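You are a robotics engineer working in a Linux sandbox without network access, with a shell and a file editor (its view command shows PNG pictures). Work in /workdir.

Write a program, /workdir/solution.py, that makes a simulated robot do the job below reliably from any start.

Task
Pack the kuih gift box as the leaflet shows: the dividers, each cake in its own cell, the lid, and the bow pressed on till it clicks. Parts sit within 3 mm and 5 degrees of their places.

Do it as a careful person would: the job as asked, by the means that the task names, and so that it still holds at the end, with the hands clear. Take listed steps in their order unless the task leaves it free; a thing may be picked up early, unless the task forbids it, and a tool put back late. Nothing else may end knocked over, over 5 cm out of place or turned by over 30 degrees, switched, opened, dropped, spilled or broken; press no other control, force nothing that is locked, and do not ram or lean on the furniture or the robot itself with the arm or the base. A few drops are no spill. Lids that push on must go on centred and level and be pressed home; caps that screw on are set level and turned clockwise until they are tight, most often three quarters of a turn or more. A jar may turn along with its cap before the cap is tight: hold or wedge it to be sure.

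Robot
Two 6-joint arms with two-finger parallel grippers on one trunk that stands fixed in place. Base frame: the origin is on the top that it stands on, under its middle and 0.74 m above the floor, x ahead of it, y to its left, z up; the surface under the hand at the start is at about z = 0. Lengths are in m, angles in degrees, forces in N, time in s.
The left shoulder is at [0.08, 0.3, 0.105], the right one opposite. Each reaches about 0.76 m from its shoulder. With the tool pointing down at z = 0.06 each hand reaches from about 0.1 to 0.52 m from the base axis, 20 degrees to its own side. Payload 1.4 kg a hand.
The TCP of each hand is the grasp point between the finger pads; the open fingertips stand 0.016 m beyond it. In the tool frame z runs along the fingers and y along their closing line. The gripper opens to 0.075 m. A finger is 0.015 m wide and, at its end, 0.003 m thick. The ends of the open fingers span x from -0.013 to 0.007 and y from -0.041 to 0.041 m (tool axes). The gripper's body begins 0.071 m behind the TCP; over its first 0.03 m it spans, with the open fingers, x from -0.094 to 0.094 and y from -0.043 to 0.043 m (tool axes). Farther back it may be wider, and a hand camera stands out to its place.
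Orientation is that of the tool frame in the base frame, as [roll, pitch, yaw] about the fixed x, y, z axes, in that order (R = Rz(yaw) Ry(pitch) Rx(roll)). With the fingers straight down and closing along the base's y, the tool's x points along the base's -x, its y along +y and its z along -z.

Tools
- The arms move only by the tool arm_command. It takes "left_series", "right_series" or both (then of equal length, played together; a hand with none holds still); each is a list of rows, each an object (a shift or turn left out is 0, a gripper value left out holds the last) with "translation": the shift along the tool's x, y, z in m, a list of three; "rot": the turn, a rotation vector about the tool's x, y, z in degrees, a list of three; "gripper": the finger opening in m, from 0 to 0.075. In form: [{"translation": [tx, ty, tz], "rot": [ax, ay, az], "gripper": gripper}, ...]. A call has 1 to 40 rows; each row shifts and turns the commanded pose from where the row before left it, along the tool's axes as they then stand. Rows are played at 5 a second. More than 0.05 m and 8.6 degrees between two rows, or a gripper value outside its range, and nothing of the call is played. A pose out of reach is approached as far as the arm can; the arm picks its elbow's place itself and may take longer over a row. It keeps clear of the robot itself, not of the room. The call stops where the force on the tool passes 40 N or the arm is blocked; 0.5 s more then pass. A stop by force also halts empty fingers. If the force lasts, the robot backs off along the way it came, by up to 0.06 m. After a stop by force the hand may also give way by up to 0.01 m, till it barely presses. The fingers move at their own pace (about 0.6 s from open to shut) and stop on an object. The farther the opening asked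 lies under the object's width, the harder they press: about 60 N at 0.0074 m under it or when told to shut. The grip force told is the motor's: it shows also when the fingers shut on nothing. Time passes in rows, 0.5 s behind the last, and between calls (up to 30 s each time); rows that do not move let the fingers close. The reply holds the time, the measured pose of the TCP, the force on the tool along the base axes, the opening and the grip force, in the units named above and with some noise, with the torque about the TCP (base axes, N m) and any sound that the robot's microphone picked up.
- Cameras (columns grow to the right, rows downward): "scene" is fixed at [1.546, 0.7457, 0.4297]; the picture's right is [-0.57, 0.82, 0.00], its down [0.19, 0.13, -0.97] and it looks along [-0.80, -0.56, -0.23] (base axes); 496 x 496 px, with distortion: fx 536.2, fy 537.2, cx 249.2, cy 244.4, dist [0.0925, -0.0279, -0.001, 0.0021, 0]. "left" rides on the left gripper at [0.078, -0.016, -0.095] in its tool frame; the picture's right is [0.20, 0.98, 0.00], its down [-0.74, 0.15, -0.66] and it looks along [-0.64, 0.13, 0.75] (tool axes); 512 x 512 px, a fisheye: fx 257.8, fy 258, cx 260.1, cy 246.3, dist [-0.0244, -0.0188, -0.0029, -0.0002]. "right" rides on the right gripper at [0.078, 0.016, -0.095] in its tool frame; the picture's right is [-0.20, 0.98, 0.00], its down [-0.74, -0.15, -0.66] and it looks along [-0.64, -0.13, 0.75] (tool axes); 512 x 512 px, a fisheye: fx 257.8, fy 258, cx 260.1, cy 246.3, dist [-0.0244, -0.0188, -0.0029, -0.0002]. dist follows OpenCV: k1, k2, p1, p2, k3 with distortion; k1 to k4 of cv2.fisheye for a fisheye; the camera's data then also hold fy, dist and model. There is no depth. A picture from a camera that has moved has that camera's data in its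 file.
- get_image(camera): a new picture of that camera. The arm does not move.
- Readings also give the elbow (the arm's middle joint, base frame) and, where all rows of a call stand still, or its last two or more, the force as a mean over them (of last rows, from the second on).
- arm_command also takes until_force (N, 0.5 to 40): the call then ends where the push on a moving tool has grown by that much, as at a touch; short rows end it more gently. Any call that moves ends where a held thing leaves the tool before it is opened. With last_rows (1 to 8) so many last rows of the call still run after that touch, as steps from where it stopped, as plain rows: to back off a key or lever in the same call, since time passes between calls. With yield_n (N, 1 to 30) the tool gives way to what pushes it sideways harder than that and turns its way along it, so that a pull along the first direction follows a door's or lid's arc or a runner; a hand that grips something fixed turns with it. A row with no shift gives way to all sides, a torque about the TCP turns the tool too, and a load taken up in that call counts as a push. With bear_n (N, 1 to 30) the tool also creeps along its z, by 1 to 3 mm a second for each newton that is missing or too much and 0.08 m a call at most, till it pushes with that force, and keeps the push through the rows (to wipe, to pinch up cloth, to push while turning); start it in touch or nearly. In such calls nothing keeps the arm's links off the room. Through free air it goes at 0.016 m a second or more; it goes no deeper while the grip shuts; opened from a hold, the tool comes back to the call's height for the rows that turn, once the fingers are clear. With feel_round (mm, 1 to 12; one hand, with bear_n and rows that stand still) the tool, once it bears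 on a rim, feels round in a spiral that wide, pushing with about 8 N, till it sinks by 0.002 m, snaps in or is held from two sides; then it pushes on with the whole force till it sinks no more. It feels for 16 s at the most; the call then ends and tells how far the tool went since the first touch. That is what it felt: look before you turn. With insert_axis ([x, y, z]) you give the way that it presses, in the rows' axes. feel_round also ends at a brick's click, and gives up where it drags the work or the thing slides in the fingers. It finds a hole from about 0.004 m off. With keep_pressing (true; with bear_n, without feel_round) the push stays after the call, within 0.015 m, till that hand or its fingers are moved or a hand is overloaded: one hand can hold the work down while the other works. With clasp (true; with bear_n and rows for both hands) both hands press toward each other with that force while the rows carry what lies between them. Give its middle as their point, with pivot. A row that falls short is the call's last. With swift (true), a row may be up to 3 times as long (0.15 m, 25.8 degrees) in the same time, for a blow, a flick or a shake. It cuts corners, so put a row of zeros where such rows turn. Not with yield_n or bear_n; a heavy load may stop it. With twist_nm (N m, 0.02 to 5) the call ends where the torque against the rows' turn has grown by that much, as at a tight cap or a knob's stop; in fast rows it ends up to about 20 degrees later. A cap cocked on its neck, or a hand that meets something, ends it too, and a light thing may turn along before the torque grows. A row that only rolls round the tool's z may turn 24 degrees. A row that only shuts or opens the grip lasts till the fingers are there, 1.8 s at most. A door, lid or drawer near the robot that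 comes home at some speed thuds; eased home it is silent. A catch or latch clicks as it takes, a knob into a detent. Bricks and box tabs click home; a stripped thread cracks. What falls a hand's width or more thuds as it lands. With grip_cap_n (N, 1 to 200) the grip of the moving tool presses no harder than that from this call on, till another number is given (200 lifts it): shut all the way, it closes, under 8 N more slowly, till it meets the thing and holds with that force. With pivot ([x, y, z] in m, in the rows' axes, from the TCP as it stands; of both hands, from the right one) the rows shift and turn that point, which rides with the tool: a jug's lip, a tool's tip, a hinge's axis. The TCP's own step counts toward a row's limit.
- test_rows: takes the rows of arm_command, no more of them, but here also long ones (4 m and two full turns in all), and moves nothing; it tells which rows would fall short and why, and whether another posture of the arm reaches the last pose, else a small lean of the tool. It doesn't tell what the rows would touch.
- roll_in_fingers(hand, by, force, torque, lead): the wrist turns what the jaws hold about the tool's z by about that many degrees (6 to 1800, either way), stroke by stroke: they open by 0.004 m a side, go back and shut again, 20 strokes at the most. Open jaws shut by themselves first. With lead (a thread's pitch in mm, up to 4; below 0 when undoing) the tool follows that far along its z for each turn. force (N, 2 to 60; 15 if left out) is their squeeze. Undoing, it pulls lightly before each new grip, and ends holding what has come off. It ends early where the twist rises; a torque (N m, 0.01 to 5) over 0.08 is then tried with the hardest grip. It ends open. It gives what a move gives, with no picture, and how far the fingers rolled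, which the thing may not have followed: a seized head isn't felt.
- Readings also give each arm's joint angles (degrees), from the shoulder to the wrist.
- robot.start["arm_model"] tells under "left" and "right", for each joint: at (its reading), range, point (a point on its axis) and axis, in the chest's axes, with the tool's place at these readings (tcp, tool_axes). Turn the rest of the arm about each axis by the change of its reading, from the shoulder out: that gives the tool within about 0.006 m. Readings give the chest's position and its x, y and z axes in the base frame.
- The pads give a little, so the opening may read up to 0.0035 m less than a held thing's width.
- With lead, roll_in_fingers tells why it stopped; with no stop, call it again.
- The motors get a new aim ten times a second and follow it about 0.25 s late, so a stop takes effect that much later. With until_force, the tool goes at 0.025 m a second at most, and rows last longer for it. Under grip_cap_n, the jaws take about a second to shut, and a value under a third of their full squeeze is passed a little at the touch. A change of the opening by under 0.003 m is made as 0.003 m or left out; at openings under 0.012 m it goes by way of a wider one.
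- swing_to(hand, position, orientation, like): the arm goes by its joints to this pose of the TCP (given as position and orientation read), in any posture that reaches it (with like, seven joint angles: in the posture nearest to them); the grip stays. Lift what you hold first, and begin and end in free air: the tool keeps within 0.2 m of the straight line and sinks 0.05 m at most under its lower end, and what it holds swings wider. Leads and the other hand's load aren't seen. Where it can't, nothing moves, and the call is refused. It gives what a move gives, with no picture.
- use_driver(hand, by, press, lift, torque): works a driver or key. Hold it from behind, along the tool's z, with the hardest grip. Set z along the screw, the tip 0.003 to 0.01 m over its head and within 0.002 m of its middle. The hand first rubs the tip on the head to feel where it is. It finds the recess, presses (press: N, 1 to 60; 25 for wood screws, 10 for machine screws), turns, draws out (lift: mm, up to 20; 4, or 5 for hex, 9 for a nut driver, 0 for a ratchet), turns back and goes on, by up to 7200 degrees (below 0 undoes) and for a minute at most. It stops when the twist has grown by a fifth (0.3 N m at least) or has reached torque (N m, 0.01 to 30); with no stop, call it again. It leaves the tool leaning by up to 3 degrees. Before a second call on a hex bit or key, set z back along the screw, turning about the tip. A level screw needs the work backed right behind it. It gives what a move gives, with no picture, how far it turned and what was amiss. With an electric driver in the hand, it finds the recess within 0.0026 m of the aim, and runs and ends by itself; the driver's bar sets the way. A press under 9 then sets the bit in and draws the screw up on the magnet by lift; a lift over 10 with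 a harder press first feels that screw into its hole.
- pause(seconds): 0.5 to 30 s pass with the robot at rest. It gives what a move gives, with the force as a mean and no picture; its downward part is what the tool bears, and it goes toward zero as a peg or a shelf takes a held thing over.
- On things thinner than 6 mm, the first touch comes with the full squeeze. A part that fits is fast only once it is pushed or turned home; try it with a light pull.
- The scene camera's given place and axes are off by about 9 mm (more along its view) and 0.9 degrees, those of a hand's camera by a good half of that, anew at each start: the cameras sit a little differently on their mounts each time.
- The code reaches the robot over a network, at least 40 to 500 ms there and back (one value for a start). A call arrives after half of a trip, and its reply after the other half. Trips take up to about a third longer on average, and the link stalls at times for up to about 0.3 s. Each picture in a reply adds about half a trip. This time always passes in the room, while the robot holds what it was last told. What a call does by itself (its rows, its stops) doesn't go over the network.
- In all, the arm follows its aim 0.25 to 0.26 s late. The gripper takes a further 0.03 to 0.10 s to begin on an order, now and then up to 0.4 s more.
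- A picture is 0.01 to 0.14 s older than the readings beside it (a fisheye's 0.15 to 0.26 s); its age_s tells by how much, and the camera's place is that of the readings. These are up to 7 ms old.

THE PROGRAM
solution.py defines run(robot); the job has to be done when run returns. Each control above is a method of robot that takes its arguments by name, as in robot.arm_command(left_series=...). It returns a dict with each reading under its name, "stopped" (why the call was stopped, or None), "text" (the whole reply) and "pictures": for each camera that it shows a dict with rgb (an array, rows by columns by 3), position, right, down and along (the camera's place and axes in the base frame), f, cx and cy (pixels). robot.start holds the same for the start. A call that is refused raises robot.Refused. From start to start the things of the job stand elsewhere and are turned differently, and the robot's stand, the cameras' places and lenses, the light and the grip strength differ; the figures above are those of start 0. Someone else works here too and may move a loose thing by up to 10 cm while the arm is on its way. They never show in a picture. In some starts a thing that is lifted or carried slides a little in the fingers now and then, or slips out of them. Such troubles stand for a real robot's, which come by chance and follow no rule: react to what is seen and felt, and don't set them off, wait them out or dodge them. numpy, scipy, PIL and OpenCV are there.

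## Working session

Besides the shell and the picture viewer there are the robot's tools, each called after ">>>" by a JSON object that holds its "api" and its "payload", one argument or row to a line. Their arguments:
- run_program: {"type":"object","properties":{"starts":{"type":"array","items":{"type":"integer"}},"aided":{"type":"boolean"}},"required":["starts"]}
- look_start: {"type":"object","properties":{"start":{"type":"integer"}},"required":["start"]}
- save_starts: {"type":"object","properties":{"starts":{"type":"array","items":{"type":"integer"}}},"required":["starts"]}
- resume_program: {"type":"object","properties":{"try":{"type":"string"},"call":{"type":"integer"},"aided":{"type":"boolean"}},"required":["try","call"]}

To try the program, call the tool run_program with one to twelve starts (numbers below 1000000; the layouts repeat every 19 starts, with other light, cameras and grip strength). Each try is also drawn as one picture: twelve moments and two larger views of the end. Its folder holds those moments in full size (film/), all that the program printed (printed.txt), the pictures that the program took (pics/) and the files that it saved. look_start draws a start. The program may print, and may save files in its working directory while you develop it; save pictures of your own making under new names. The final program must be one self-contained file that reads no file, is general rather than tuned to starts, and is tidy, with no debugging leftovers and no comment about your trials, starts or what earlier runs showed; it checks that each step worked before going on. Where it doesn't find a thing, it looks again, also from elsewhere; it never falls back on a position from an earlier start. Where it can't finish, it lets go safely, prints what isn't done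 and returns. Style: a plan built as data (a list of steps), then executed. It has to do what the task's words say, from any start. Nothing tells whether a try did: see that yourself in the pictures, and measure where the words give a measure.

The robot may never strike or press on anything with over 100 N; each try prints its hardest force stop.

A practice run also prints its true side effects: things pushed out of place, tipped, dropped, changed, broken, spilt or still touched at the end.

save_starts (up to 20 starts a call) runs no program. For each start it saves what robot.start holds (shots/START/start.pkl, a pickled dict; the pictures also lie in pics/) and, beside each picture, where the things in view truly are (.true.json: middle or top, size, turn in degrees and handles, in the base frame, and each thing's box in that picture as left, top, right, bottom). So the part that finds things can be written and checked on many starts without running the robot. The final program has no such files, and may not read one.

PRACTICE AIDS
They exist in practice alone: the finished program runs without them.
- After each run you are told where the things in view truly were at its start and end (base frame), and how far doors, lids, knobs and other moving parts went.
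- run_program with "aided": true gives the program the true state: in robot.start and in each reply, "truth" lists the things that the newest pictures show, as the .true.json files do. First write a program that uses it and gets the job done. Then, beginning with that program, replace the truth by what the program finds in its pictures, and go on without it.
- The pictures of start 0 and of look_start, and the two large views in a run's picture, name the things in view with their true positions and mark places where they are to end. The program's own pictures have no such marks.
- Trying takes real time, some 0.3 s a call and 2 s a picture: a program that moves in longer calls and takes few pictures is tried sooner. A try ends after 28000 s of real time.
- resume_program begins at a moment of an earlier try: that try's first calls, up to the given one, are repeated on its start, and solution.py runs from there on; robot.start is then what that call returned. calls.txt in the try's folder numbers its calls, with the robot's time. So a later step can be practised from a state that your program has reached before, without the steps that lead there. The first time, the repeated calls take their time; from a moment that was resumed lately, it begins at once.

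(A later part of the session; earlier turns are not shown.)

```bash
cd /workdir/dev; cat src/g_world.py; cat src/h_moves.py
```

```text
# ---------------------------------------------------------------- the table

STOCK = ['box', 'tray', 'rack', 'leaflet', 'lid', 'bow', 'tin', 'red cake'] + 2 * [
    'yellow divider', 'white divider', 'pink cake', 'yellow cake', 'blue cake', 'green cake']
CELL = 6 * MM
GRID = np.stack(np.meshgrid(np.arange(-.05, 1.05, CELL), np.arange(-.75, .75, CELL), indexing='ij'), -1)
ASKEW = spread(3, 3, 3, 3, 3, 3)
IN_SLOTS = spread(.4, 1.5, 3, 1, 2, 1)
IN_RACK = spread(2, .5, .3, .5, .1, .3)
SNUG = spread(.3, .3, .3, .1, .1, .3)
# A fit can slip by the width of the lid's gilt stripe, so it is tried from each of these offsets as well.
STRIPE_STARTS = [spread(x, y, 0, 0, 0, 0) for x in (0, -3.5, 3.5) for y in (0, -3.5, 3.5)]
TILTS = np.repeat([0, 1], 3)
ATTITUDES = [about(2, heading * 2 * np.pi / count) @ about(0, tilt * 30 * DEG)
             for tilt, count in enumerate((1, 6, 10, 12, 10, 6, 1)) for heading in range(count)]
SIGHTS = 3              # from so many views it is told how a tumbled cake lies
PICTURE_AGE = .3        # a picture shows the past: the arm has to be at rest for so long before it (s)


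class World:
    """Both arms, and everything on the table as far as it is known."""

    def __init__(self, robot):
        self.robot, self.belief = robot, Belief()
        self.arms = [Arm(robot, self.belief, side) for side in ('left', 'right')]
        self.things = [Thing(self.belief, kind) for kind in STOCK]
        self.box, self.tray, self.rack, self.leaflet, self.lid, self.bow = self.things[:6]
        self.probe = Node(self.belief, None, np.eye(4), ROUGH)
        self.bare = np.zeros(GRID.shape[:2], bool)
        self.looks = 0

    def forget(self):
        self.belief.forget()
        self.bare[:] = False
        for arm in self.arms:
            arm.merits.clear()

    def found(self, *but):
        return [thing for thing in self.things if thing.found and thing not in but]

    def unfound(self):
        """What the job needs and no picture has shown yet; the tin is only in the way, if it is there at all."""
        return [thing.kind for thing in self.things if not thing.found and thing.kind != 'tin']

    def contents(self, *holders):
        return [thing for thing in self.found() if thing.parent in holders]

    def other(self, arm):
        return self.arms[arm is self.arms[0]]

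    def look(self, arm, *wanted):
        """Takes a picture with this hand, follows the things that are known and seeks those that are not.

        Tells whether the wanted things were all seen in it.
        """
        time.sleep(PICTURE_AGE)
        arm.take(self.robot.get_image(camera=arm.side)['pictures'][arm.side], arm.held is None)
        self.looks += 1
        self.mask_robot(arm)
        if arm.held:
            arm.held.squeeze(arm.opening)
        eye = arm.camera.pose[:3, 3]
        things = [thing for thing in self.things if not self.covered(thing)]
        for thing in sorted(things, key=lambda t: (t is not self.box, -t.shape.radius / norm(t.pose[:3, 3] - eye))):
            if thing.found:
                self.track(arm, thing, thing in wanted)
        for holder in (self.box, self.rack):
            if sum(part.seen == self.looks for part in self.contents(holder)) > 2:
                holder.missed, holder.seen, holder.merit = False, self.looks, 1.
        for thing in things:
            if not thing.found:
                self.seek(arm, thing, .64)
            elif thing.tumbled and thing.parent is None:
                if len(thing.sights) < SIGHTS:
                    self.seek_tumbled(arm, thing)
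            elif (thing.missed or thing in wanted and thing.merit < .8) and thing.parent is None:
                self.seek(arm, thing, max(.8 if thing.seen == self.looks else .72, thing.merit + .06))
        self.chart(arm)
        return all(thing.seen == self.looks for thing in wanted)

    def mask_robot(self, arm):
        view, seen_from, other = arm.view, inv(arm.camera.pose), self.other(arm)
        view.cover(TRUNK, seen_from)
        for *centre, radius in carry(seen_from, other.balls(other.q)):
            size = np.arcsin(min((radius + .012) / norm(centre), 1)) * view.focus[0] * 1.15
            cv2.circle(view.clear, view.project(np.array(centre)).round().astype(int).tolist(), int(size), 0, -1)

    def judge(self, arm, node, shape, others, slack, start=None):
        """Matches a shape near a node's pose, and rates the match by its edges and its tints."""
        match = arm.match(node, shape, others, slack, start)
        pose = inv(arm.camera.pose) @ node.pose @ twist(match.offset)
        match.area, match.agrees = arm.view.agreement(shape, pose, arm.scene(others))
        edges, enough = max(match.share, match.crisp - .1), 35 if node is arm.held else 60
        match.fit = match.share + match.crisp + match.agrees
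        match.merit = min((edges + min(match.agrees, .9)) / 2, edges + .17) * (match.length > enough)
        return match

    def blur(self, thing):
        return BLUR * dict(tin=20, tray=8, leaflet=8, rack=4).get(thing.kind, 1)

    def covered(self, thing):
        return self.lid.parent is self.box and self.box in (thing, thing.parent) and thing not in (self.lid, self.bow)

    def holder(self, thing):
        return next((arm for arm in self.arms if arm.held is thing), None)

    def slack(self, thing):
        """How far a thing may have moved unnoticed, by where it is."""
        if self.holder(thing):
            return thing.play()
        if thing.tumbled:
            return ASKEW
        return dict(divider=IN_SLOTS, bow=ASKEW).get(thing.family, NUDGE) if thing.parent is self.box else NUDGE

    def track(self, arm, thing, wanted):
        """Refines a thing's pose if the picture shows it, and marks it as missed if it should but does not."""
        slack = self.slack(thing)
        match = self.judge(arm, thing, thing.shape, self.found(thing), slack / 3)
        for start in STRIPE_STARTS if wanted and thing is self.lid else ():
            rival = self.judge(arm, thing, thing.shape, self.found(thing), slack / 3, start + match.offset * TILTS)
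            if rival.fit > match.fit + .05 and rival.length > .8 * match.length:
                match = rival
        believed = best = thing.local
        for sunk in (0, .009, .018) if self.holder(thing) else (0,):
            if wanted and (not sunk or match.merit < .65):
                thing.local = believed @ shift(z=-sunk)
                whole = self.appearance(thing)[0] if self.contents(thing) else thing.shape
                wide = self.judge(arm, thing, whole, self.found(thing, *self.contents(thing)), 2.5 * slack)
                better = wide.merit > match.merit + .1 or wide.fit > match.fit + .2 and thing.family != 'cake'
                if better and wide.merit > .72 and wide.length > .6 * match.length:
                    match, best = wide, thing.local
                    self.belief.loosen(thing, 2.5 * slack)
        thing.local = best
        thing.merit = match.merit
        if match.length > 90:
            arm.merits.append(match.merit)
        if match.merit > .62 or match.share > .45 + 30 / (match.length + 1):
            arm.accept(thing, match, self.blur(thing), slack)
            thing.missed, thing.seen = False, self.looks
        elif match.area > 400 and match.length > 90 and match.merit < .45 or match.area > 150 and match.agrees < .25:
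            plain = match.crisp > .8 and match.share > .35 and match.length > 150      # a sheen can hide its tint
            thing.missed = not plain and thing is not self.leaflet and (wanted or arm.held is not self.lid)

    def unexplained(self, arm, thing, others):
        """The pixels that show neither the robot nor a known thing that could be taken for this one."""
        view, clear = arm.view, arm.view.clear
        view.clear = clear.copy()
        holders = [self.box, self.lid] + [self.tray] * (thing.family == 'cake')
        for known in others:
            if not known.missed and known not in holders:
                view.cover(known.shape, inv(arm.camera.pose) @ known.pose, 2)
        free, view.clear = view.clear, clear
        return free

    def places(self, step):
        places = GRID[::step, ::step].reshape(-1, 2)
        if self.leaflet.found:
            places = places[(places - self.leaflet.pose[:2, 3]) @ self.leaflet.pose[:2, 0] > -.25]
        return places

    def appearance(self, thing):
        """The shape and the look by which a thing is sought, with all that it holds."""
        load = [(part.kind, part.local) for part in self.contents(thing) if part not in (self.lid, self.bow)]
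        look = LOOKS[thing.kind]
        if thing is self.rack:
            load = load if thing.found else SLOTS
            look = LOOKS['full rack'] if len(load) > 2 else look
        elif load:
            look = laden_box_look(load)
        return SHAPES[thing.kind].laden([(TOPS.get(kind, SHAPES[kind]), pose) for kind, pose in load]), look

    def seek(self, arm, thing, least):
        """Looks for a thing anywhere in the picture, and takes the best match with more than the least merit."""
        kind = thing.kind
        if 'divider' in kind and not self.rack.found or 'cake' in kind and not self.tray.found:
            return
        others = [other for other in self.found(thing) if other.parent is not thing]
        (shape, look), best = self.appearance(thing), None
        places = self.places(3 if thing is self.leaflet else 2 if kind in ('box', 'tray', 'tin') else 1)
        for pose, score in arm.view.spot(look, arm.camera.pose, self.unexplained(arm, thing, others), places, 4):
            if norm(pose[:3, 3] - arm.camera.pose[:3, 3]) > .8 or thing is self.leaflet and score < .68:
                continue
            for turn in [0] if look[0] or thing.period < 45 * DEG else [0, 30, 60]:
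                guess = pose @ flat(0, 0, turn * DEG, self.level(kind, pose))
                self.probe.put(None, guess, ROUGH)
                match = self.judge(arm, self.probe, shape, others, SNUG)
                fit = guess @ twist(match.offset)
                if match.merit > least and not self.crowded(thing, fit, others):
                    least, best = match.merit, (guess, match)
            if least > .88:
                break
        if best:
            known, yaw = thing.found, yaw_of(thing.pose)
            thing.put(None, best[0], ROUGH)
            arm.accept(thing, best[1], self.blur(thing))
            if known:
                thing.relabel(np.round((yaw - yaw_of(thing.pose)) / thing.period) * thing.period)
            thing.found, thing.missed, thing.seen, thing.merit = True, False, self.looks, least
            if thing is self.rack and not known:
                self.fill_rack()

    def tumbles(self, arm, cake, spot):
        """Guesses at how a cake lies that shows at a spot, as (pose, doubt, odds): on a face, or propped up anyhow."""
        level, half = self.level(cake.kind, spot), SHAPES[cake.kind].high * [1, 1, .5]
        depth = np.r_[unit((spot - arm.camera.pose)[:3, 3]) * 12 * MM, 0, 0, 0]
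        propped, resting = np.c_[np.diag(spread(6, 6, 6, 11, 11, 11)), depth], np.diag(ROUGH * [.6, .6, 2, 1, 1, 1])
        attitudes = [pose for pose in ATTITUDES if pose[2, 2] > -.1 or cake.kind != 'pink cake']    # alike upside down
        for turn in np.concatenate([pose @ about(2, np.arange(0, cake.period - DEG, 30 * DEG)) for pose in attitudes]):
            on_face = [(level + abs(turn[2, :3]) @ half, resting, 1.08)] * int(abs(turn[2, :3]).max() > .99)
            for height, doubt, odds in on_face + [(.024 + max(level, 4 * MM), propped, 1)]:
                from_middle = turn @ shift(z=-half[2])
                yield shift(*spot[:2, 3], height) @ from_middle, adjoint(inv(from_middle)) @ doubt, odds

    def rests(self, cake, pose):
        """Whether a cake can be at rest at a pose: with something to lean on, on a face, or rolled onto its dome."""
        ball = np.array([(*apply(pose, [cake.shape.middle])[0, :2], self.level(cake.kind, pose) + .03, .026)])
        leans = any(other.bulk.gap(other.pose, ball) < 0 for other in self.found(cake))
        if cake.kind == 'bow':
            return leans or not .6 < pose[2, 2] < np.cos(10 * DEG)
        if cake.kind == 'red cake':
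            return leans or not 0 < pose[2, 2] < np.cos(10 * DEG)
        return leans or abs(pose[2, :3]).max() > np.cos(10 * DEG)

    def matches(self, cake, shape, eyes, guess, doubt):
        """Fits the probe, from a guess at a cake, to one view after the other; gives up if the first does not fit."""
        self.probe.put(None, guess, doubt)
        for k, eye in enumerate(eyes):
            match = self.judge(eye, self.probe, shape, self.found(cake), SNUG)
            if match.merit > .7:
                eye.accept(self.probe, match)
            elif k == 0:
                return
            yield match

    def weigh(self, cake, eyes, guess, doubt, odds):
        """How much of these views a guess at a tumbled cake explains, and the pose that it ends at."""
        worth = sum((match.share + match.crisp + min(match.agrees, 1.1) - 1.5) * (match.area * match.length) ** .25
                    for match in self.matches(cake, cake.shape, eyes, guess, doubt))
        pose = self.probe.pose
        odds += .07 * pose[2, 2] + .5 * min(pose[:2, 2] @ cake.facing, 0)
        return worth and worth * odds * self.rests(cake, pose), pose

    def prefer_upright(self, cake):
        """Takes a tumbled cake to be upright if that fits its views well; less will do on the spot where it stood."""
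        middle, level = apply(cake.pose, [cake.shape.middle])[0], self.level(cake.kind, cake.pose)
        shape = (SHAPES | TOPS if level == FLOOR else SHAPES)[cake.kind]
        least = 1.3 if cake.stood[2, 2] > .99 and norm(cake.stood[:2, 3] - middle[:2]) < 8 * MM else 1.76
        for turn in (0, 30, 60):
            matches = self.matches(cake, shape, cake.sights, flat(*middle[:2], turn * DEG, level), ROUGH * .6)
            fit = sum(match.share + match.crisp for match in matches) / SIGHTS
            if fit > least:
                least = fit
                cake.put(None, self.probe.pose, ASKEW)

    def seek_tumbled(self, arm, cake):
        """Looks for a cake in any attitude, and takes the fit that explains the most in all views of it."""
        eye, places, fits = arm.frozen(), self.places(1), {}
        places, guesses = places[norm(places - arm.pose[:2, 3]) < .25], [(cake.pose, ASKEW, 1)]
        for tint in {'green cake': ('green', 'pale'), 'bow': ['ribbon']}.get(cake.kind, cake.kind.split()[:1]):
            free = self.unexplained(arm, cake, [other for other in self.found(cake) if tint in tints_of(other.shape)])
            look = 0, [(tint, True, ring(5, 24, 4)), (tint, False, ring(33, 20))]
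            for level in (0, LID_SEAT + LID_TOP)[:1 + (cake is self.bow)]:
                for spot, _ in arm.view.spot(look, shift(z=-level) @ arm.camera.pose, free, places, 3):
                    if abs(self.level(cake.kind, spot) - level) < .01:
                        guesses += self.tumbles(arm, cake, spot)
        for guess in guesses:
            worth, pose = self.weigh(cake, [eye], *guess)
            alike = (*np.round(pose[:3, 2] * 2), *np.round(pose[:2, 3] / .03))
            if worth > fits.get(alike, [0])[0]:
                fits[alike] = worth, guess
        if fits:
            cake.sights[eye] = [guess for _, guess in sorted(fits.values(), key=lambda fit: -fit[0])[:10]]
            fits = [self.weigh(cake, [first, *(other for other in cake.sights if other is not first)], *guess)
                    for first in cake.sights for guess in cake.sights[first]]
            cake.put(None, max(fits, key=lambda fit: fit[0])[1], ASKEW)
            self.track(arm, cake, False)

    def crowded(self, thing, pose, others):
        """Whether a thing could not stand at a pose, for its twin is there or the tray's rim."""
        if thing.family == 'cake' and 90 * MM < abs((inv(self.tray.pose) @ pose)[:2, 3]).max() < 124 * MM:
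            return True
        return any(twin.kind == thing.kind and norm((twin.pose - pose)[:3, 3]) < .015 for twin in others)

    def fill_rack(self):
        for kind, slot in SLOTS:
            divider = next(thing for thing in self.things if thing.kind == kind and not thing.found)
            divider.put(self.rack, self.rack.pose @ slot, IN_RACK)
            divider.found = True

    def level(self, kind, pose):
        """The height of what a thing of this kind stands on at this place."""
        levels = [(self.lid, LID_SEAT + LID_TOP)] * (kind == 'bow' and self.covered(self.box))
        for holder, height in levels + [(self.tray, 4 * MM), (self.box, LID_SEAT if kind == 'lid' else FLOOR)]:
            over = (abs((inv(holder.pose) @ pose)[:2, 3]) < holder.shape.high[0]).all()
            if over and holder.found and holder.kind != kind:
                return height
        return 0.

    def chart(self, arm):
        """Notes the spots of the table that this picture shows to be bare."""
        if any(thing.seen == self.looks for thing in self.things):
            points = apply(inv(arm.camera.pose), np.insert(GRID, 2, 0, -1))
            bare = cv2.erode(arm.view.tints['table'] * arm.view.clear, np.ones((5, 5)))
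            self.bare |= (arm.view.sample(bare, arm.view.project(points)) > .8) & (norm(points) < .7)

    @staticmethod
    def cells(points):
        """Where points lie on the grid, as pixels."""
        return ((points[..., :2] - GRID[0, 0]) / CELL)[..., ::-1]

    def floor_plan(self, *but, balls=()):
        """For each spot of the grid, how far it is from the table's edge, the things on it and these balls."""
        def fill(image, points):
            return cv2.fillConvexPoly(image, cv2.convexHull(self.cells(points).round().astype(np.int32)), 1)

        standing = [apply(thing.pose, thing.bulk.corners[0]) for thing in self.found() if thing.parent is None]
        spanned, taken = np.zeros((2, *self.bare.shape), np.uint8)
        self.bare |= cv2.dilate(fill(spanned, np.concatenate(standing)), np.ones((9, 9))) > 0
        for thing in self.found(*but):
            for corners in thing.bulk.corners * (thing.parent not in but):
                fill(taken, apply(thing.pose, corners))
        for ball in balls:
            if ball[2] - ball[3] < RIM + 8 * MM:
                cv2.circle(taken, self.cells(ball).round().astype(int).tolist(), round(ball[3] / CELL), 1, -1)
        table = cv2.morphologyEx(self.bare.astype(np.uint8), cv2.MORPH_CLOSE, np.ones((15, 15)))
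        taken[TRUNK.gap(np.eye(4), np.insert(GRID, [2, 2], .02, -1)[..., None, :]) < 0] = 1
        return cv2.distanceTransform(table * (1 - taken), cv2.DIST_L2, 5) * CELL
# ---------------------------------------------------------------- getting about

def leaning(tilt):
    """The tool pointing down and ahead along x, tilted by so many degrees from upright."""
    return about(1, np.pi - np.asarray(tilt) * DEG)


def raised(poses, up, back=0.):
    return shift(z=up) @ poses @ shift(z=-back)


def stance(arm, heading, out, up, tilt):
    """The posture with the TCP at this heading (degrees), distance and height from the arm's base."""
    facing = frame(arm.chain.base) @ about(2, np.asarray(heading) * DEG)
    return arm.chain.joints(facing @ shift(out, 0, up) @ leaning(tilt))


TUCKED = (.2, .32, 45)
# Where each hand looks from when things are sought: heading toward the other arm, distance, height, tilt.
LOOKOUTS = [(0, .22, .32, 45), (35, .28, .25, 22), (65, .27, .25, 22), (35, .3, .32, 50), (-10, .28, .25, 22)]
FAR_LOOKOUTS = [(heading, out, up, tilt) for out, up, tilt in ((.45, .2, 40), (.3, .17, 10), (.56, .16, 45))
                for heading in (20, 45, -5, 70, -30, 90)]
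TRAVEL = np.array([.45, .35, .3, .2, .15, .1])      # roughly how far each joint carries the hand (m a radian)


class Mover(World):
    """Moves the arms so that they keep clear of everything."""

    def __init__(self, robot):
        super().__init__(robot)
        self.dice = np.random.default_rng(1)

    def room(self, arm, q, opening=None, but=(), load=None, alone=False):
        """The least gap between the arm in each posture, with its load, and anything else."""
        balls, other = arm.balls(q, opening), self.other(arm)
        hand, own = balls[..., :-9, :], balls[..., -9:-6, :]
        balls = np.delete(balls, -9, -2)
        if load is not None:
            balls = np.concatenate([carry(arm.flange.pose_at(q) @ load[1], load[0].bulk.balls), balls], -2)
        theirs = other.balls(other.q)[np.r_[0, 1, -25:0]]
        gaps = [(balls[..., 2] - balls[..., 3]).min(-1), TRUNK.gap(np.eye(4), np.delete(balls, [-8, -7], -2))]
        for some, more, spare in [(hand, own, .01)] + [(balls[..., ::2, :], theirs, .05)] * (not alone):
            apart = norm(some[..., :, None, :3] - more[..., None, :, :3]) - some[..., 3:] - more[..., None, :, 3]
            gaps.append(apart.min((-1, -2)) - spare)
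        for thing in self.found(arm.held, *but):
            gaps.append(thing.bulk.gap(thing.pose, balls) - .008 * (thing is self.leaflet))
        return np.min(gaps, 0)

    def route(self, arm, goal, margin=.014):
        """The shortest clear way to a posture over straight stretches of the joints, or None."""
        load = arm.held and (arm.held, arm.held.local)
        ends = np.array([arm.q, goal])
        tools, rooms = arm.flange.pose_at(ends), self.room(arm, ends, load=load)
        lifted = [arm.joints_for(raised(tools, up, back))
                  for up, back in ((.02, .02), (.04, 0), (.05, .05), (.1, .05), (.15, .15))]
        headings = np.sort(ends[:, 0]) / DEG + [-40, 40]
        drawn = stance(arm, *self.dice.uniform([headings[0], .2, .1, 10], [headings[1], .55, .35, 55], (40, 4)).T)
        drawn[:, 4:] = self.dice.random((40, 1)) * ends[self.dice.integers(2, size=40), 4:]
        stops = np.concatenate([*lifted, stance(arm, ends[:, 0] / DEG, *TUCKED), drawn])
        stops = stops[np.isfinite(arm.strain(stops))]
        stops = np.r_[ends, stops[self.room(arm, stops, load=load) > margin]]
        lengths = norm((stops[:, None] - stops) * TRAVEL) + .03
        checked = set()
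        while True:
            before = dijkstra(lengths, indices=1, return_predecessors=True)[1]
            if before[0] < 0:
                return None
            way = [0]
            while way[-1] != 1:
                way.append(before[way[-1]])
            for a, b in set(zip(way, way[1:])) - checked:
                q = np.linspace(stops[a], stops[b], int(lengths[a, b] / .012) + 2)
                away = norm(arm.flange.pose_at(q)[:, None, :3, 3] - tools[:, :3, 3])
                if (self.room(arm, q, load=load) < np.minimum((rooms - MM + .15 * away).min(1), margin)).any():
                    lengths[a, b] = lengths[b, a] = 0
                    break
                checked.add((a, b))
            else:
                return stops[way[1:]]

    def go(self, arm, goal, grip=None):
        """Travels to a posture; where the arm is barred from it, it draws back a little."""
        way = self.route(arm, goal)
        if way is None:
            raise Setback('no clear way')
        for q in way:
            start = arm.q
            stopped = arm.follow([q], .025 if arm.held else .04, free=True, grip=grip)
            if stopped and 'left the tool' not in stopped:
                arm.follow([(start + arm.q) / 2], .02, free=True)
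            if stopped:
                raise Setback('the arm was stopped on its way')

    def park(self, arm):
        """Tucks an arm in, turned away from the other one."""
        q = stance(arm, np.array([40, 25, 10, -5, -20, -35]) * np.sign(arm.chain.base[1]), *TUCKED)
        q = q[np.argmax(np.minimum(self.room(arm, q), .025))]
        if norm(q - arm.q) > .1:
            self.go(arm, q)

    def use(self, arm):
        """Gets the other arm out of this one's way."""
        self.park(self.other(arm))
        return arm

    def rise(self):
        """Lifts both hands from where they start, before anything is known of the table."""
        for arm in self.arms:
            arm.follow([stance(arm, arm.q[0] / DEG, *place) for place in ((.33, .2, 15), (.22, .32, 45))], .04)

    def scan(self, lookouts, done):
        """Looks from one lookout after the other until done says so."""
        for arm in self.arms:
            for k, (heading, *place) in enumerate(lookouts):
                q = stance(arm, -heading * np.sign(arm.chain.base[1]), *place)
                if done():
                    return True
                if np.isfinite(arm.strain(q)) and self.room(arm, q, .075) > .02 and self.route(arm, q) is not None:
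                    self.go(arm, q, grip=None if arm.held else (.075, .05, .03, .015)[k % 4])
                    self.look(arm)
            self.go(arm, stance(arm, 0, *TUCKED))
        return done()

    def vantages(self, arm, thing):
        """Postures from which this hand's camera has a thing in free view, the best first.

        From above, the bow is round however it lies; it shows its stem only from the side.
        """
        point, steep = thing.pose[:3, 3], -3 if thing is self.bow and thing.tumbled else 1
        heading = np.arctan2(*(point - arm.chain.base)[1::-1])
        turn, tilt, far = self.dice.uniform([-40, 0, .2], [40, 55, .5], (300, 3)).T
        poses = (frame(point) @ about(2, heading + turn * DEG) @ leaning(tilt)
                 @ frame(far[:, None] * [.25, 0, -.97] - arm.camera.local[:3, 3]))
        q = arm.joints_for(poses)
        cost = arm.strain(q) + 8 * far + steep * tilt / 60 + self.dice.random(300) * .5 + 3 * (arm.held is not None)
        best = np.argsort(cost)[:min(40, np.isfinite(cost).sum())]
        best = best[self.room(arm, q[best]) > .025]
        return [(cost[k], arm, q[k]) for k in best]

    def inspect(self, thing):
        """Looks at a thing from close by, from elsewhere if need be, and at last all over the table."""
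        for _ in range(3):
            choices = [choice for arm in self.arms for choice in self.vantages(arm, thing)[:1]]
            if choices:
                _, arm, q = min(choices, key=lambda choice: choice[0])
                self.go(self.use(arm), q)
                if self.look(arm, thing):
                    return
        thing.missed = True
        if thing.kind in TUMBLED and not thing.tumbled:
            thing.tumble()
            raise Setback(f'the {thing.kind} is gone from its place')
        if thing.parent is self.box:
            thing.put(None, thing.pose, ROUGH)
        if not any(self.scan(lookouts, lambda: not thing.missed) for lookouts in (LOOKOUTS, FAR_LOOKOUTS)):
            raise Setback(f'the {thing.kind} is nowhere to be seen')

    def witness(self, holder):
        """Lets the other hand look at what this one holds, for the fingers hide much of it from their own camera."""
        for _, arm, q in self.vantages(self.other(holder), holder.held)[:3]:
            if self.route(arm, q) is not None:
                self.go(arm, q)
                self.look(arm, holder.held)
                return self.park(arm)

    def survey(self):
        """Finds everything, and learns on the way how the arms and cameras truly stand.

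        Where the pictures do not agree well with one another, it begins again from the better guess at the wrists.
        """
        for enough in (.81, .78, .74, .7):
            self.forget()
            self.scan(LOOKOUTS, lambda: False)
            if min(np.mean(arm.merits or [0]) for arm in self.arms) > enough:
                break
        else:
            raise Setback('the pictures do not agree')
        if self.leaflet.found:
            self.scan(FAR_LOOKOUTS, lambda: not self.unfound())
        if self.unfound():
            raise Setback('not found: ' + ', '.join(self.unfound()))
```

```bash
cd /workdir/dev; cat src/i_ways.py
```

```text
# ---------------------------------------------------------------- choosing grips

def pinch(x, low, tilt):
    """The tool in a thing's axes, its pads at x and its lowest point at low (mm), tilted by so many degrees."""
    rise = (9 if tilt > 0 else 1) * np.sin(tilt * DEG) + 8 * np.cos(tilt * DEG)
    return shift(x * MM, 0, (low + rise) * MM) @ leaning(tilt) @ shift(2 * MM, 0, -6 * MM)


def fingertip(tilt):
    """The tool, tilted by so many degrees, with its shut fingertips at the origin."""
    return leaning(tilt) @ shift(-np.minimum(3 + np.asarray(tilt) / 3, 6.5) * MM, 0, -14.5 * MM)


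def side_tip(tilt, roll):
    """The tool, tilted, splayed and rolled onto either side, with its lower fingertip at the origin."""
    return leaning(tilt) @ about(2, roll * np.pi / 2) @ shift(-3 * MM, roll * (SPLAY / 2 + 2.7 * MM), -14 * MM)


def dipped(grasp, height, along, dip):
    """A divider in this grip on its way into its place: raised, moved ahead, and its far end dipped (degrees)."""
    ahead = -np.sign(grasp[..., 0, 0])
    far_end = shift(ahead * LENGTH / 2)
    return shift(ahead * along, 0, height - FLOOR) @ far_end @ about(1, ahead * dip * DEG) @ inv(far_end)


@contextlib.contextmanager
def supposing(places):
    """Lets things stand elsewhere, each on what it stands on now, for the length of a thought."""
    known = {thing: thing.local for thing in places}
    try:
        for thing in places:
            thing.local = places[thing]
        yield
    finally:
        for thing in places:
            thing.local = known[thing]


def shares(parts):
    """Weights for these parts by which each family counts the same."""
    families = [part.family for part in parts]
    return np.array([1 / families.count(family) / len(set(families)) for family in families])


class Hold:
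    """The ways to grip a kind of thing: variants (tool pose, cost), each in all turns of the thing's symmetry.

    The fingers open by spare beyond its width, and never shut farther on a soft thing than it gives (mm).
    """

    def __init__(self, turns, variants, width, spare, force, give=None):
        poses, costs = zip(*variants)
        self.turns = about(2, np.arange(turns) * 2 * np.pi / turns)[:, None]
        self.grasps = self.turns @ np.array(poses)
        self.costs, self.width, self.spare, self.force = np.array(costs), width * MM, spare * MM, force
        self.shut = (width - give) * MM if give else 0


def upright(low, tilts, cost=0):
    return [(pinch(0, low, tilt), cost + ((tilt - 12) / 30) ** 2) for tilt in tilts]


CAKE_TILTS = (-8, 2, 12, 20, 28, 35, 42)
DIVIDER = Hold(2, [(pinch(x, 12.5, tilt), (tilt / 50) ** 4 + max(-x - 50 + tilt / 3, 0) ** 2 / 1500)
                   for x in (-77, -70, -62, -54, -46, -8) for tilt in (0, 10, 20, 28, 35, 41, 46, 50, 53, 55)]
               + [(pinch(12, 12.5, tilt), .5 + abs(tilt) / 40) for tilt in (-20, -10, 0, 10)]
               + [(pinch(-83, 12.5, tilt), (tilt / 50) ** 4 + .5) for tilt in (46, 50, 53, 56, 59)], 3, 14, 200)
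HOLDS = {
    'yellow divider': DIVIDER,
    'white divider': DIVIDER,
    **{tint + ' cake': Hold(4, upright(6, CAKE_TILTS) + upright(13, CAKE_TILTS, 1.5), 32, 18.4, 1, 4.9)
       for tint in ('pink', 'yellow', 'blue', 'green')},
    'red cake': Hold(24, upright(4.5, CAKE_TILTS), 34, 18.7, 1, 4.9),
    'lid': Hold(4, [(about(2, turn * DEG) @ pose, cost) for turn in range(0, 90, 15)
                    for pose, cost in upright(21.5, (0, 10, 18, 25, 32, 38, 44))], 15.6, 22, 200),
    'bow': Hold(24, upright(13, CAKE_TILTS), 45, 17, 4, 10.7),
    'box': Hold(4, [(shift(0, 91.5 * MM) @ about(2, turn) @ pinch(x, 23, tilt), (tilt / 45) ** 2 + abs(x) / 150)
                    for turn in (0, np.pi) for x in (-59, 0, 59) for tilt in (0, 12, 24, 36, 46)], 3, 18, 30),
}
RUN_UP = 7.3 * MM       # gentle fingers shut 3 mm at a time: from this far off their third step takes a soft thing
PICK_LIFTS = ((0, 0), (.012, .003), (.028, .028))       # up and back along the tool: at the thing, above it, hovering
PUT_LIFTS = ((0, 0), (.05, 0))
DRAW = 55 * MM                                          # how far a divider may be drawn out and still stand in its slot
BRUSH = -2 * MM                                         # the room that will do at a pinch: a finger brushes a wall
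DIP = 4.5
SPLAY = 50 * MM
LID_BEARINGS = square(78, 16, 3)                        # where a fingertip may bear on the lid to slide it (mm)
FOOTPRINTS = dict(box=(92, 92), lid=(96, 96), rack=(89, 60))      # half their sides (mm)


def footing(plan, thing, poses):
    """The least room round a flat thing at each pose."""
    points = np.array(brick(*np.linspace(-1, 1, 13) * np.c_[list(FOOTPRINTS[thing.kind])], [0]))
    return piecemeal(lambda some: View.sample(plan, World.cells(apply(some, points * MM))).min(-1), poses)


class Slides:
    """The poses to which a flat thing can be slid over a floor plan, and how long the way to each is."""

    def __init__(self, thing, plan, turns=0):
        nodes = np.moveaxis(np.mgrid[-35:36, -35:36, -turns:turns + 1], 0, -1)
        self.nodes, self.start, self.pitch = nodes.reshape(-1, 3), thing.pose, np.array([.012, .012, 7.5 * DEG])
        home, room = len(self.nodes) // 2, np.full(len(self.nodes), -1.)
        poses = self.poses(self.nodes)
        roomy = View.sample(plan, World.cells(poses[:, :3, 3])) > min(FOOTPRINTS[thing.kind]) * MM - .015
        roomy[home] = True
        room[roomy] = footing(plan, thing, poses[roomy])
        free = np.flatnonzero(room >= min(room[home] - MM, 5 * MM))
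        a, b = free[cKDTree(self.nodes[free]).query_pairs(1.8, output_type='ndarray').T]
        tight = 5 * np.exp(-(room[a] + room[b]) / .015) + 120 * np.exp(-(room[a] + room[b]) / .006)
        weights = norm((self.nodes[a] - self.nodes[b]) * self.pitch * [1, 1, .15]) * (1 + tight)
        self.lengths, self.before = dijkstra(csr_matrix((weights, (a, b)), room.shape * 2), False, home, True)
        self.goals = np.flatnonzero(np.isfinite(self.lengths))

    def poses(self, nodes):
        x, y, turn = (nodes * self.pitch).T
        return shift(x, y) @ self.start @ about(2, turn)

    def path(self, goal):
        """The poses on the way to a goal, smoothed."""
        way = [goal]
        while self.before[way[0]] >= 0:
            way.insert(0, self.before[way[0]])
        nodes = self.nodes[np.pad(way, 2, 'edge')]
        return self.poses((nodes[:-2] + nodes[1:-1] + nodes[2:]) / 3)


@dataclass
class Way:
    """One way to put a part in: the arm, the thing, the tool in the thing's axes and the thing's place in the box."""
    cost: float
    arm: Arm
    thing: Thing
    grasp: np.ndarray
    place: np.ndarray


@dataclass
class Haul:
    """One way to slide a thing: the fingers' opening, its poses and the tool's, and where things stand after it."""
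    arm: Arm
    thing: Thing
    opening: float
    path: np.ndarray
    poses: np.ndarray
    after: dict

    @property
    def grasp(self):
        return inv(self.path[0]) @ self.poses[0]

    def sweep(self):
        """Balls that fill the room that it takes."""
        hand = self.arm.balls(self.arm.joints_for(np.r_[self.poses, raised(self.poses, *PICK_LIFTS[-1])]), self.opening)
        return np.concatenate([*hand, *carry(self.path, self.thing.bulk.balls)])


class Planner(Mover):
    """Weighs the grips by reach and by room."""

    def __init__(self, robot):
        super().__init__(robot)
        self.packed, self.clicked, self.setbacks = {}, False, 0

    def penned(self, thing):
        """Whether this is a cake in a cell of the box, where the fingers have little room."""
        return thing.family == 'cake' and self.level(thing.kind, thing.pose) == FLOOR

    def gape(self, thing):
        """How far the fingers open to take a thing."""
        hold = HOLDS[thing.kind]
        return hold.width + (RUN_UP if self.penned(thing) else hold.spare)

    def efforts(self, arm, poses, lifts, opening=None, but=(), least=MM):
        """The cost of having the tool at each pose and above it; room counts if an opening is given."""
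        q = np.stack([arm.joints_for(raised(poses, *lift)) for lift in lifts], -2)
        cost = arm.strain(q).max(-1)
        able = np.isfinite(cost)
        if opening is not None and able.any():
            room = piecemeal(lambda some: self.room(arm, some, opening, but, alone=True).min(-1), q[able])
            cost[able] += np.where(room > least, 3 * MM / np.maximum(room - least + MM, MM), np.inf)
        return cost

    def grasps(self, thing):
        """The tool's possible poses in a thing's axes, by turn and variant; a held thing has but one variant."""
        hold = HOLDS[thing.kind]
        return hold.turns @ inv(thing.local) if self.holder(thing) else hold.grasps

    def picks(self, arm, thing, but=()):
        hold = HOLDS[thing.kind]
        if self.holder(thing):
            return np.where((np.arange(len(hold.turns))[:, None] == 0) & (arm.held is thing), 0, np.inf)
        under = [self.rack] * ('divider' in thing.kind) + [self.tray] * ('cake' in thing.kind)
        poses, least = thing.pose @ hold.grasps, BRUSH if self.penned(thing) and self.setbacks else MM
        return hold.costs + self.efforts(arm, poses, PICK_LIFTS, self.gape(thing), (thing, *under, *but), least)

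    def puts(self, arm, part, boxes, but=None):
        places, grasps = (boxes @ part.place)[..., None, None, :, :], self.grasps(self.spares(part)[0])
        opening = but and HOLDS[part.kind].width + 5 * MM
        if part.family != 'divider':
            return self.efforts(arm, places @ grasps, PUT_LIFTS, opening, but)
        elbow = arm.joints_for(places @ dipped(grasps, .032, .002, DIP) @ grasps)[..., 2] / DEG
        stretch = np.where(elbow > 8, 4 * np.exp((8 - elbow) / 6), np.inf)
        return self.efforts(arm, raised(places @ grasps, .008), PUT_LIFTS, opening, but) + stretch

    def spares(self, part):
        """The things that may serve as a part: the one that was taken for it, or else those not yet packed."""
        if part in self.packed:
            return [self.packed[part]]
        return [thing for thing in self.found(*self.packed.values()) if thing.kind == part.kind]

    def way(self, part, things=None):
        """The best way to put a part in with the box where it stands, or None."""
        best, grasps = None, self.grasps(self.spares(part)[0])
        for arm, thing in itertools.product(self.arms, things or self.spares(part)):
            picks = self.picks(arm, thing)
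            if np.isfinite(picks).any():
                puts = self.puts(arm, part, self.box.pose, (thing,))
                costs = picks.min(0) + puts.min(0) + .3 * norm(arm.pose[:3, 3] - thing.pose[:3, 3])
                k = (costs + self.dice.random(len(costs)) * max(self.setbacks - 1, 0)).argmin()
                if costs[k] < (best.cost if best else np.inf):
                    grasp = grasps[picks[:, k].argmin(), k]
                    best = Way(costs[k], arm, thing, grasp, part.place @ grasps[puts[:, k].argmin(), k] @ inv(grasp))
        return best

    def righting(self, cake):
        """The best arm, grasp and tool pose to stand a tumbled cake on the table, as nearly upright as it goes."""
        aside, depths = np.array(brick((0, -2, 2), (0, 5, 10), [0])).T[:2]
        pads, tilts, choices = shift(2 * MM, aside * MM, -(6 + depths) * MM), np.arange(-30, 57, 4), []
        waist, height, backward = (.025, .024, .72) if cake is self.bow else (cake.shape.middle[2], .016, .53)
        rolled = shift(z=waist) @ about(1, np.arange(0, 360, 8) * DEG)
        grasps = (HOLDS[cake.kind].turns[:, None] @ rolled[:, None] @ pads).reshape(-1, len(depths), 4, 4)
        spots = GRID[::5, ::5][self.floor_plan(cake)[::5, ::5] > .045]
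        slants = 12 * (1 - (leaning(tilts) @ inv(grasps[:, :1]))[..., 2, 2])
        for arm in self.arms:
            picks = self.efforts(arm, cake.pose @ grasps, PICK_LIFTS, self.gape(cake), [cake], BRUSH)
            picks += np.where((cake.pose @ grasps)[..., 2, 0] < backward, depths / 10 + abs(aside) / 5, np.inf)
            headings = np.arctan2(*(spots - arm.chain.base[:2]).T[::-1])
            tools = flat(*spots.T, headings, height)[:, None] @ leaning(tilts)
            puts = self.efforts(arm, tools @ pads[0], PUT_LIFTS, self.gape(cake), [cake])
            puts += 3 * norm(spots - self.box.pose[:2, 3])[:, None]
            costs = picks.min(1)[:, None] + slants + puts.min(0)
            k, tilt = np.unravel_index(costs.argmin(), costs.shape)
            grasp, tool = grasps[k, picks[k].argmin()], tools[puts[:, tilt].argmin(), tilt] @ pads[picks[k].argmin()]
            lowest = apply(tool @ inv(grasp), np.concatenate(cake.shape.corners))[:, 2].min()
            choices.append((costs.min(), arm, grasp, raised(tool, MM - lowest)))
        cost, *best = min(choices, key=lambda choice: choice[0])
        if np.isinf(cost):
            raise Setback(f'there is no way to take up the fallen {cake.kind}')
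        return best

    def drag(self, thing, path, *but):
        """The best haul that leads a thing along a path in a grip, or None; things in but are no obstacle."""
        grasps, gape, choices = HOLDS[thing.kind].grasps.reshape(-1, 4, 4), self.gape(thing), []
        for arm in (arm for arm in self.arms if arm.held is None):
            cost = self.picks(arm, thing, but).ravel() + arm.strain(arm.joints_for(path[:, None] @ grasps)).max(0)
            choices += [(cost[k], arm, path @ grasps[k]) for k in np.argsort(cost)[:8] if np.isfinite(cost[k])]
        for _, arm, poses in sorted(choices, key=lambda choice: choice[0]):
            q = arm.joints_for(np.r_[poses, [raised(poses[-1], *PICK_LIFTS[-1])]])
            riding = thing, thing.parent, *self.contents(thing, thing.parent or thing)
            room = self.room(arm, q, gape, (*riding, *but), alone=True)
            if np.isfinite(arm.strain(q)).all() and room.min() > (6 * MM if thing is self.box else MM):
                return Haul(arm, thing, gape, path, poses, {thing: path[-1]})

    def beyond(self, points, reach):
        """How far past a reach each point lies from the arm that is nearer to it."""
        return np.maximum(np.min([norm((points - arm.chain.base)[..., :2]) for arm in self.arms], 0) - reach, 0)

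    def too_far(self, dividers):
        """How much nearer a divider at each pose has to come for an easy grip; told by where the wrist would be."""
        return self.beyond(apply(dividers, [(-.205, 0, 0), (.205, 0, 0)]), .472).min(-1)

    def swing(self, but):
        """The rack's pose that has its dividers best in reach; it stays so near its place that it may be left there."""
        rack, plan = self.rack, self.floor_plan(self.rack, *but)
        aside, turn = np.array(brick(np.linspace(-.03, .03, 7), np.linspace(-22, 22, 9) * DEG, [0])).T[:2]
        poses = np.r_[[rack.pose], (rack.pose if rack.home is None else rack.home) @ flat(0, aside, turn)]
        worst = self.too_far(poses[:, None] @ np.array([divider.local for divider in self.contents(rack)])).max(-1)
        fuss = np.array([apart(rack.pose, pose) @ [.1, .02] for pose in poses]) + .01 * (np.arange(len(poses)) > 0)
        rooms = footing(plan, rack, poses)
        costs = np.maximum(worst - DRAW + .015, 0) + fuss
        return poses[np.where(rooms >= min(rooms[0], 4 * MM), costs, np.inf).argmin()]

    def drawn_out(self, divider, rack):
        """Where a divider is best drawn to along its slot, with the rack at this pose."""
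        start = rack @ divider.local
        lack = self.too_far(start)
        ends = start @ shift(np.array([-1, 1]) * min(lack + .01, DRAW) - divider.local[0, 3])
        end = ends[self.too_far(ends).argmin()]
        return start if lack < .02 or self.too_far(end) > lack - .012 else end

    def tugs(self, *but):
        """The hauls that bring far dividers within reach along their slots; the first also swings the rack."""
        rack, hauls, after, marks = self.rack, [], {}, np.linspace(0, 1, 6)
        goal = self.swing(but) if self.contents(rack) else None
        for divider in sorted(self.contents(rack), key=lambda divider: self.too_far(divider.pose)):
            with supposing(after):
                end = self.drawn_out(divider, goal)
                swung = between(rack.pose, goal, marks) @ divider.local
                path = np.r_[swung, between(swung[-1], end, marks[1:])]
                haul = apart(divider.pose, end) @ [1, .1] > .01 and self.drag(divider, path, *but)
            if haul:
                haul.after = {rack: goal, divider: inv(goal) @ end}
                hauls, after = hauls + [haul], after | haul.after
        return hauls

    def touches(self, but):
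        """For each arm: the tool poses with a fingertip on the lid, their costs and their sides of its middle."""
        spots, touches = apply(self.lid.pose, np.array(LID_BEARINGS) * MM), []
        tilts, yaws = np.arange(30, 73, 6), np.arange(-30, 31, 10)[:, None, None]
        for arm, roll in itertools.product(self.arms, (-1, 1)):
            headings = np.arctan2(*(spots - arm.chain.base).T[1::-1]) + yaws * DEG
            poses = (frame(spots) @ about(2, headings) @ side_tip(tilts, roll)[:, None]).reshape(-1, 4, 4)
            costs = self.efforts(arm, raised(poses, 6 * MM), PICK_LIFTS, SPLAY, but) + poses[:, 2, 2] / 3
            sides, able = np.resize(unit((spots - self.lid.pose[:3, 3])[:, :2]), (len(poses), 2)), costs < 1.8
            touches += [(arm, poses[able], costs[able], sides[able])] * int(able.any())
        return touches

    def rub(self, touches, path, *but):
        """The best haul that draws the lid along a path, trailing behind a fingertip; or None."""
        moves, but, least, best = path @ inv(path[0]), (self.lid, *but), 3.5, None
        for arm, starts, efforts, sides in touches:
            askew = 4 * (1 - sides @ unit(moves[-1, :2, 3]))
            some = np.argsort(efforts + askew + self.efforts(arm, moves[-1] @ starts, PICK_LIFTS))[:40]
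            poses = moves[:, None] @ starts[some]
            efforts = np.maximum(efforts[some], self.efforts(arm, poses[-1], PICK_LIFTS, SPLAY, but))
            efforts += askew[some] + self.efforts(arm, poses[::3], PICK_LIFTS[:1], SPLAY, but).max(0)
            if efforts.min() < least:
                least = efforts.min()
                best = Haul(arm, self.lid, SPLAY, path, poses[:, efforts.argmin()], {self.lid: path[-1]})
        return best

    def lid_lack(self, poses):
        """How much nearer the lid has to come for an easy grip on its stud."""
        return self.beyond(poses[..., :3, 3], .6)

    def lid_haul(self, *but):
        """The best haul that brings the lid within reach or nearer to it, or None; things in but are no obstacle."""
        but = [*but, *self.contents(*but)]
        slides, touches = Slides(self.lid, self.floor_plan(self.lid, *but)), self.touches(but)
        goals = slides.poses(slides.nodes[slides.goals])
        costs = self.lid_lack(goals) + .1 * slides.lengths[slides.goals]
        for _ in range(40):
            k = costs.argmin()
            if costs[k] > self.lid_lack(self.lid.pose) - .01:
                return None
            haul = self.rub(touches, slides.path(slides.goals[k]), *but)
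            if haul:
                return haul
            costs[norm((goals - goals[k])[:, :3, 3]) < .02] = np.inf

    def poke(self, point):
        """The best arm and tool pose to press on a point from above."""
        tilts, choices = np.arange(0, 50, 5), []
        for arm in self.arms:
            poses = frame(point) @ about(2, np.arctan2(*(point - arm.chain.base)[1::-1])) @ fingertip(tilts)
            costs = self.efforts(arm, poses, ((-.01, 0), (.04, 0))) + tilts / 30 + norm(arm.pose[:3, 3] - point)
            choices.append((costs.min(), arm, poses[costs.argmin()]))
        return min(choices, key=lambda choice: choice[0])[1:]

    def ease(self, parts):
        """What these parts cost on average with the box where it stands; it weighs most that the first can go in."""
        costs = [[way.cost if way else 20 for way in (self.way(part, [thing]) for thing in self.spares(part))]
                 for part in parts]
        return shares(parts) @ [np.mean(each) for each in costs] + 40 * (min(costs[0]) >= 20)

    def guess_ease(self, parts, poses):
        """The same for the box at each of many poses, going by the reach alone."""
        total = np.zeros(len(poses))
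        for part, share in zip(parts, shares(parts)):
            costs = np.full((len(self.spares(part)), len(poses)), 20.)
            for arm in self.arms:
                picks = np.array([self.picks(arm, thing, (self.box,)).min(0) for thing in self.spares(part)])
                if np.isfinite(picks).any():
                    puts = piecemeal(lambda some: self.puts(arm, part, some).min(1), poses)
                    costs = np.minimum(costs, (picks[:, None] + puts).min(-1))
            total += share * costs.mean(0)
        return total

    def stand(self, parts, hauls=()):
        """The haul to a better stand for the box, clear of other hauls, and the turn of its axes there; or None."""
        box, after = self.box, {thing: place for haul in hauls for thing, place in haul.after.items()}
        swept = np.concatenate([haul.sweep() for haul in hauls] + [[(0, 0, 9, 0)]])
        with supposing(after):
            now = self.ease(parts) if box.bulk.gap(box.pose, swept) > 5 * MM else np.inf
        if now < 2:
            return None
        slides = Slides(box, self.floor_plan(box), 12)
        column, row, turn = slides.nodes[slides.goals].T
        goals = slides.goals[((column + row) % 2 == 0) & (turn % 2 == 0)]
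        goals = goals[footing(self.floor_plan(box, balls=swept), box, slides.poses(slides.nodes[goals])) > .011]
        labels = np.array([0] if self.contents(box) else [0, np.pi / 2])
        goals, labels = np.repeat(goals, len(labels)), np.tile(labels, len(goals))
        poses, fuss = slides.poses(slides.nodes[goals]) @ about(2, labels), .5 + slides.lengths[goals] * .7
        with supposing(after):
            rough = fuss + self.guess_ease(parts, poses)
        best = None
        for tried in range(60):
            if not rough.min(initial=np.inf) < now - .1 or best and tried > 14:
                break
            k = rough.argmin()
            alike = (norm((poses - poses[k])[:, :3, 3]) < .03) & (abs(wrap(yaw_of(poses) - yaw_of(poses[k]))) < .3)
            rough[alike] = np.inf
            with supposing(after | {box: poses[k]}):
                cost = self.ease(parts) + fuss[k]
            drag = cost < now and self.drag(box, slides.path(goals[k]))
            if drag:
                now, best = cost, (drag, labels[k])
        return best
```

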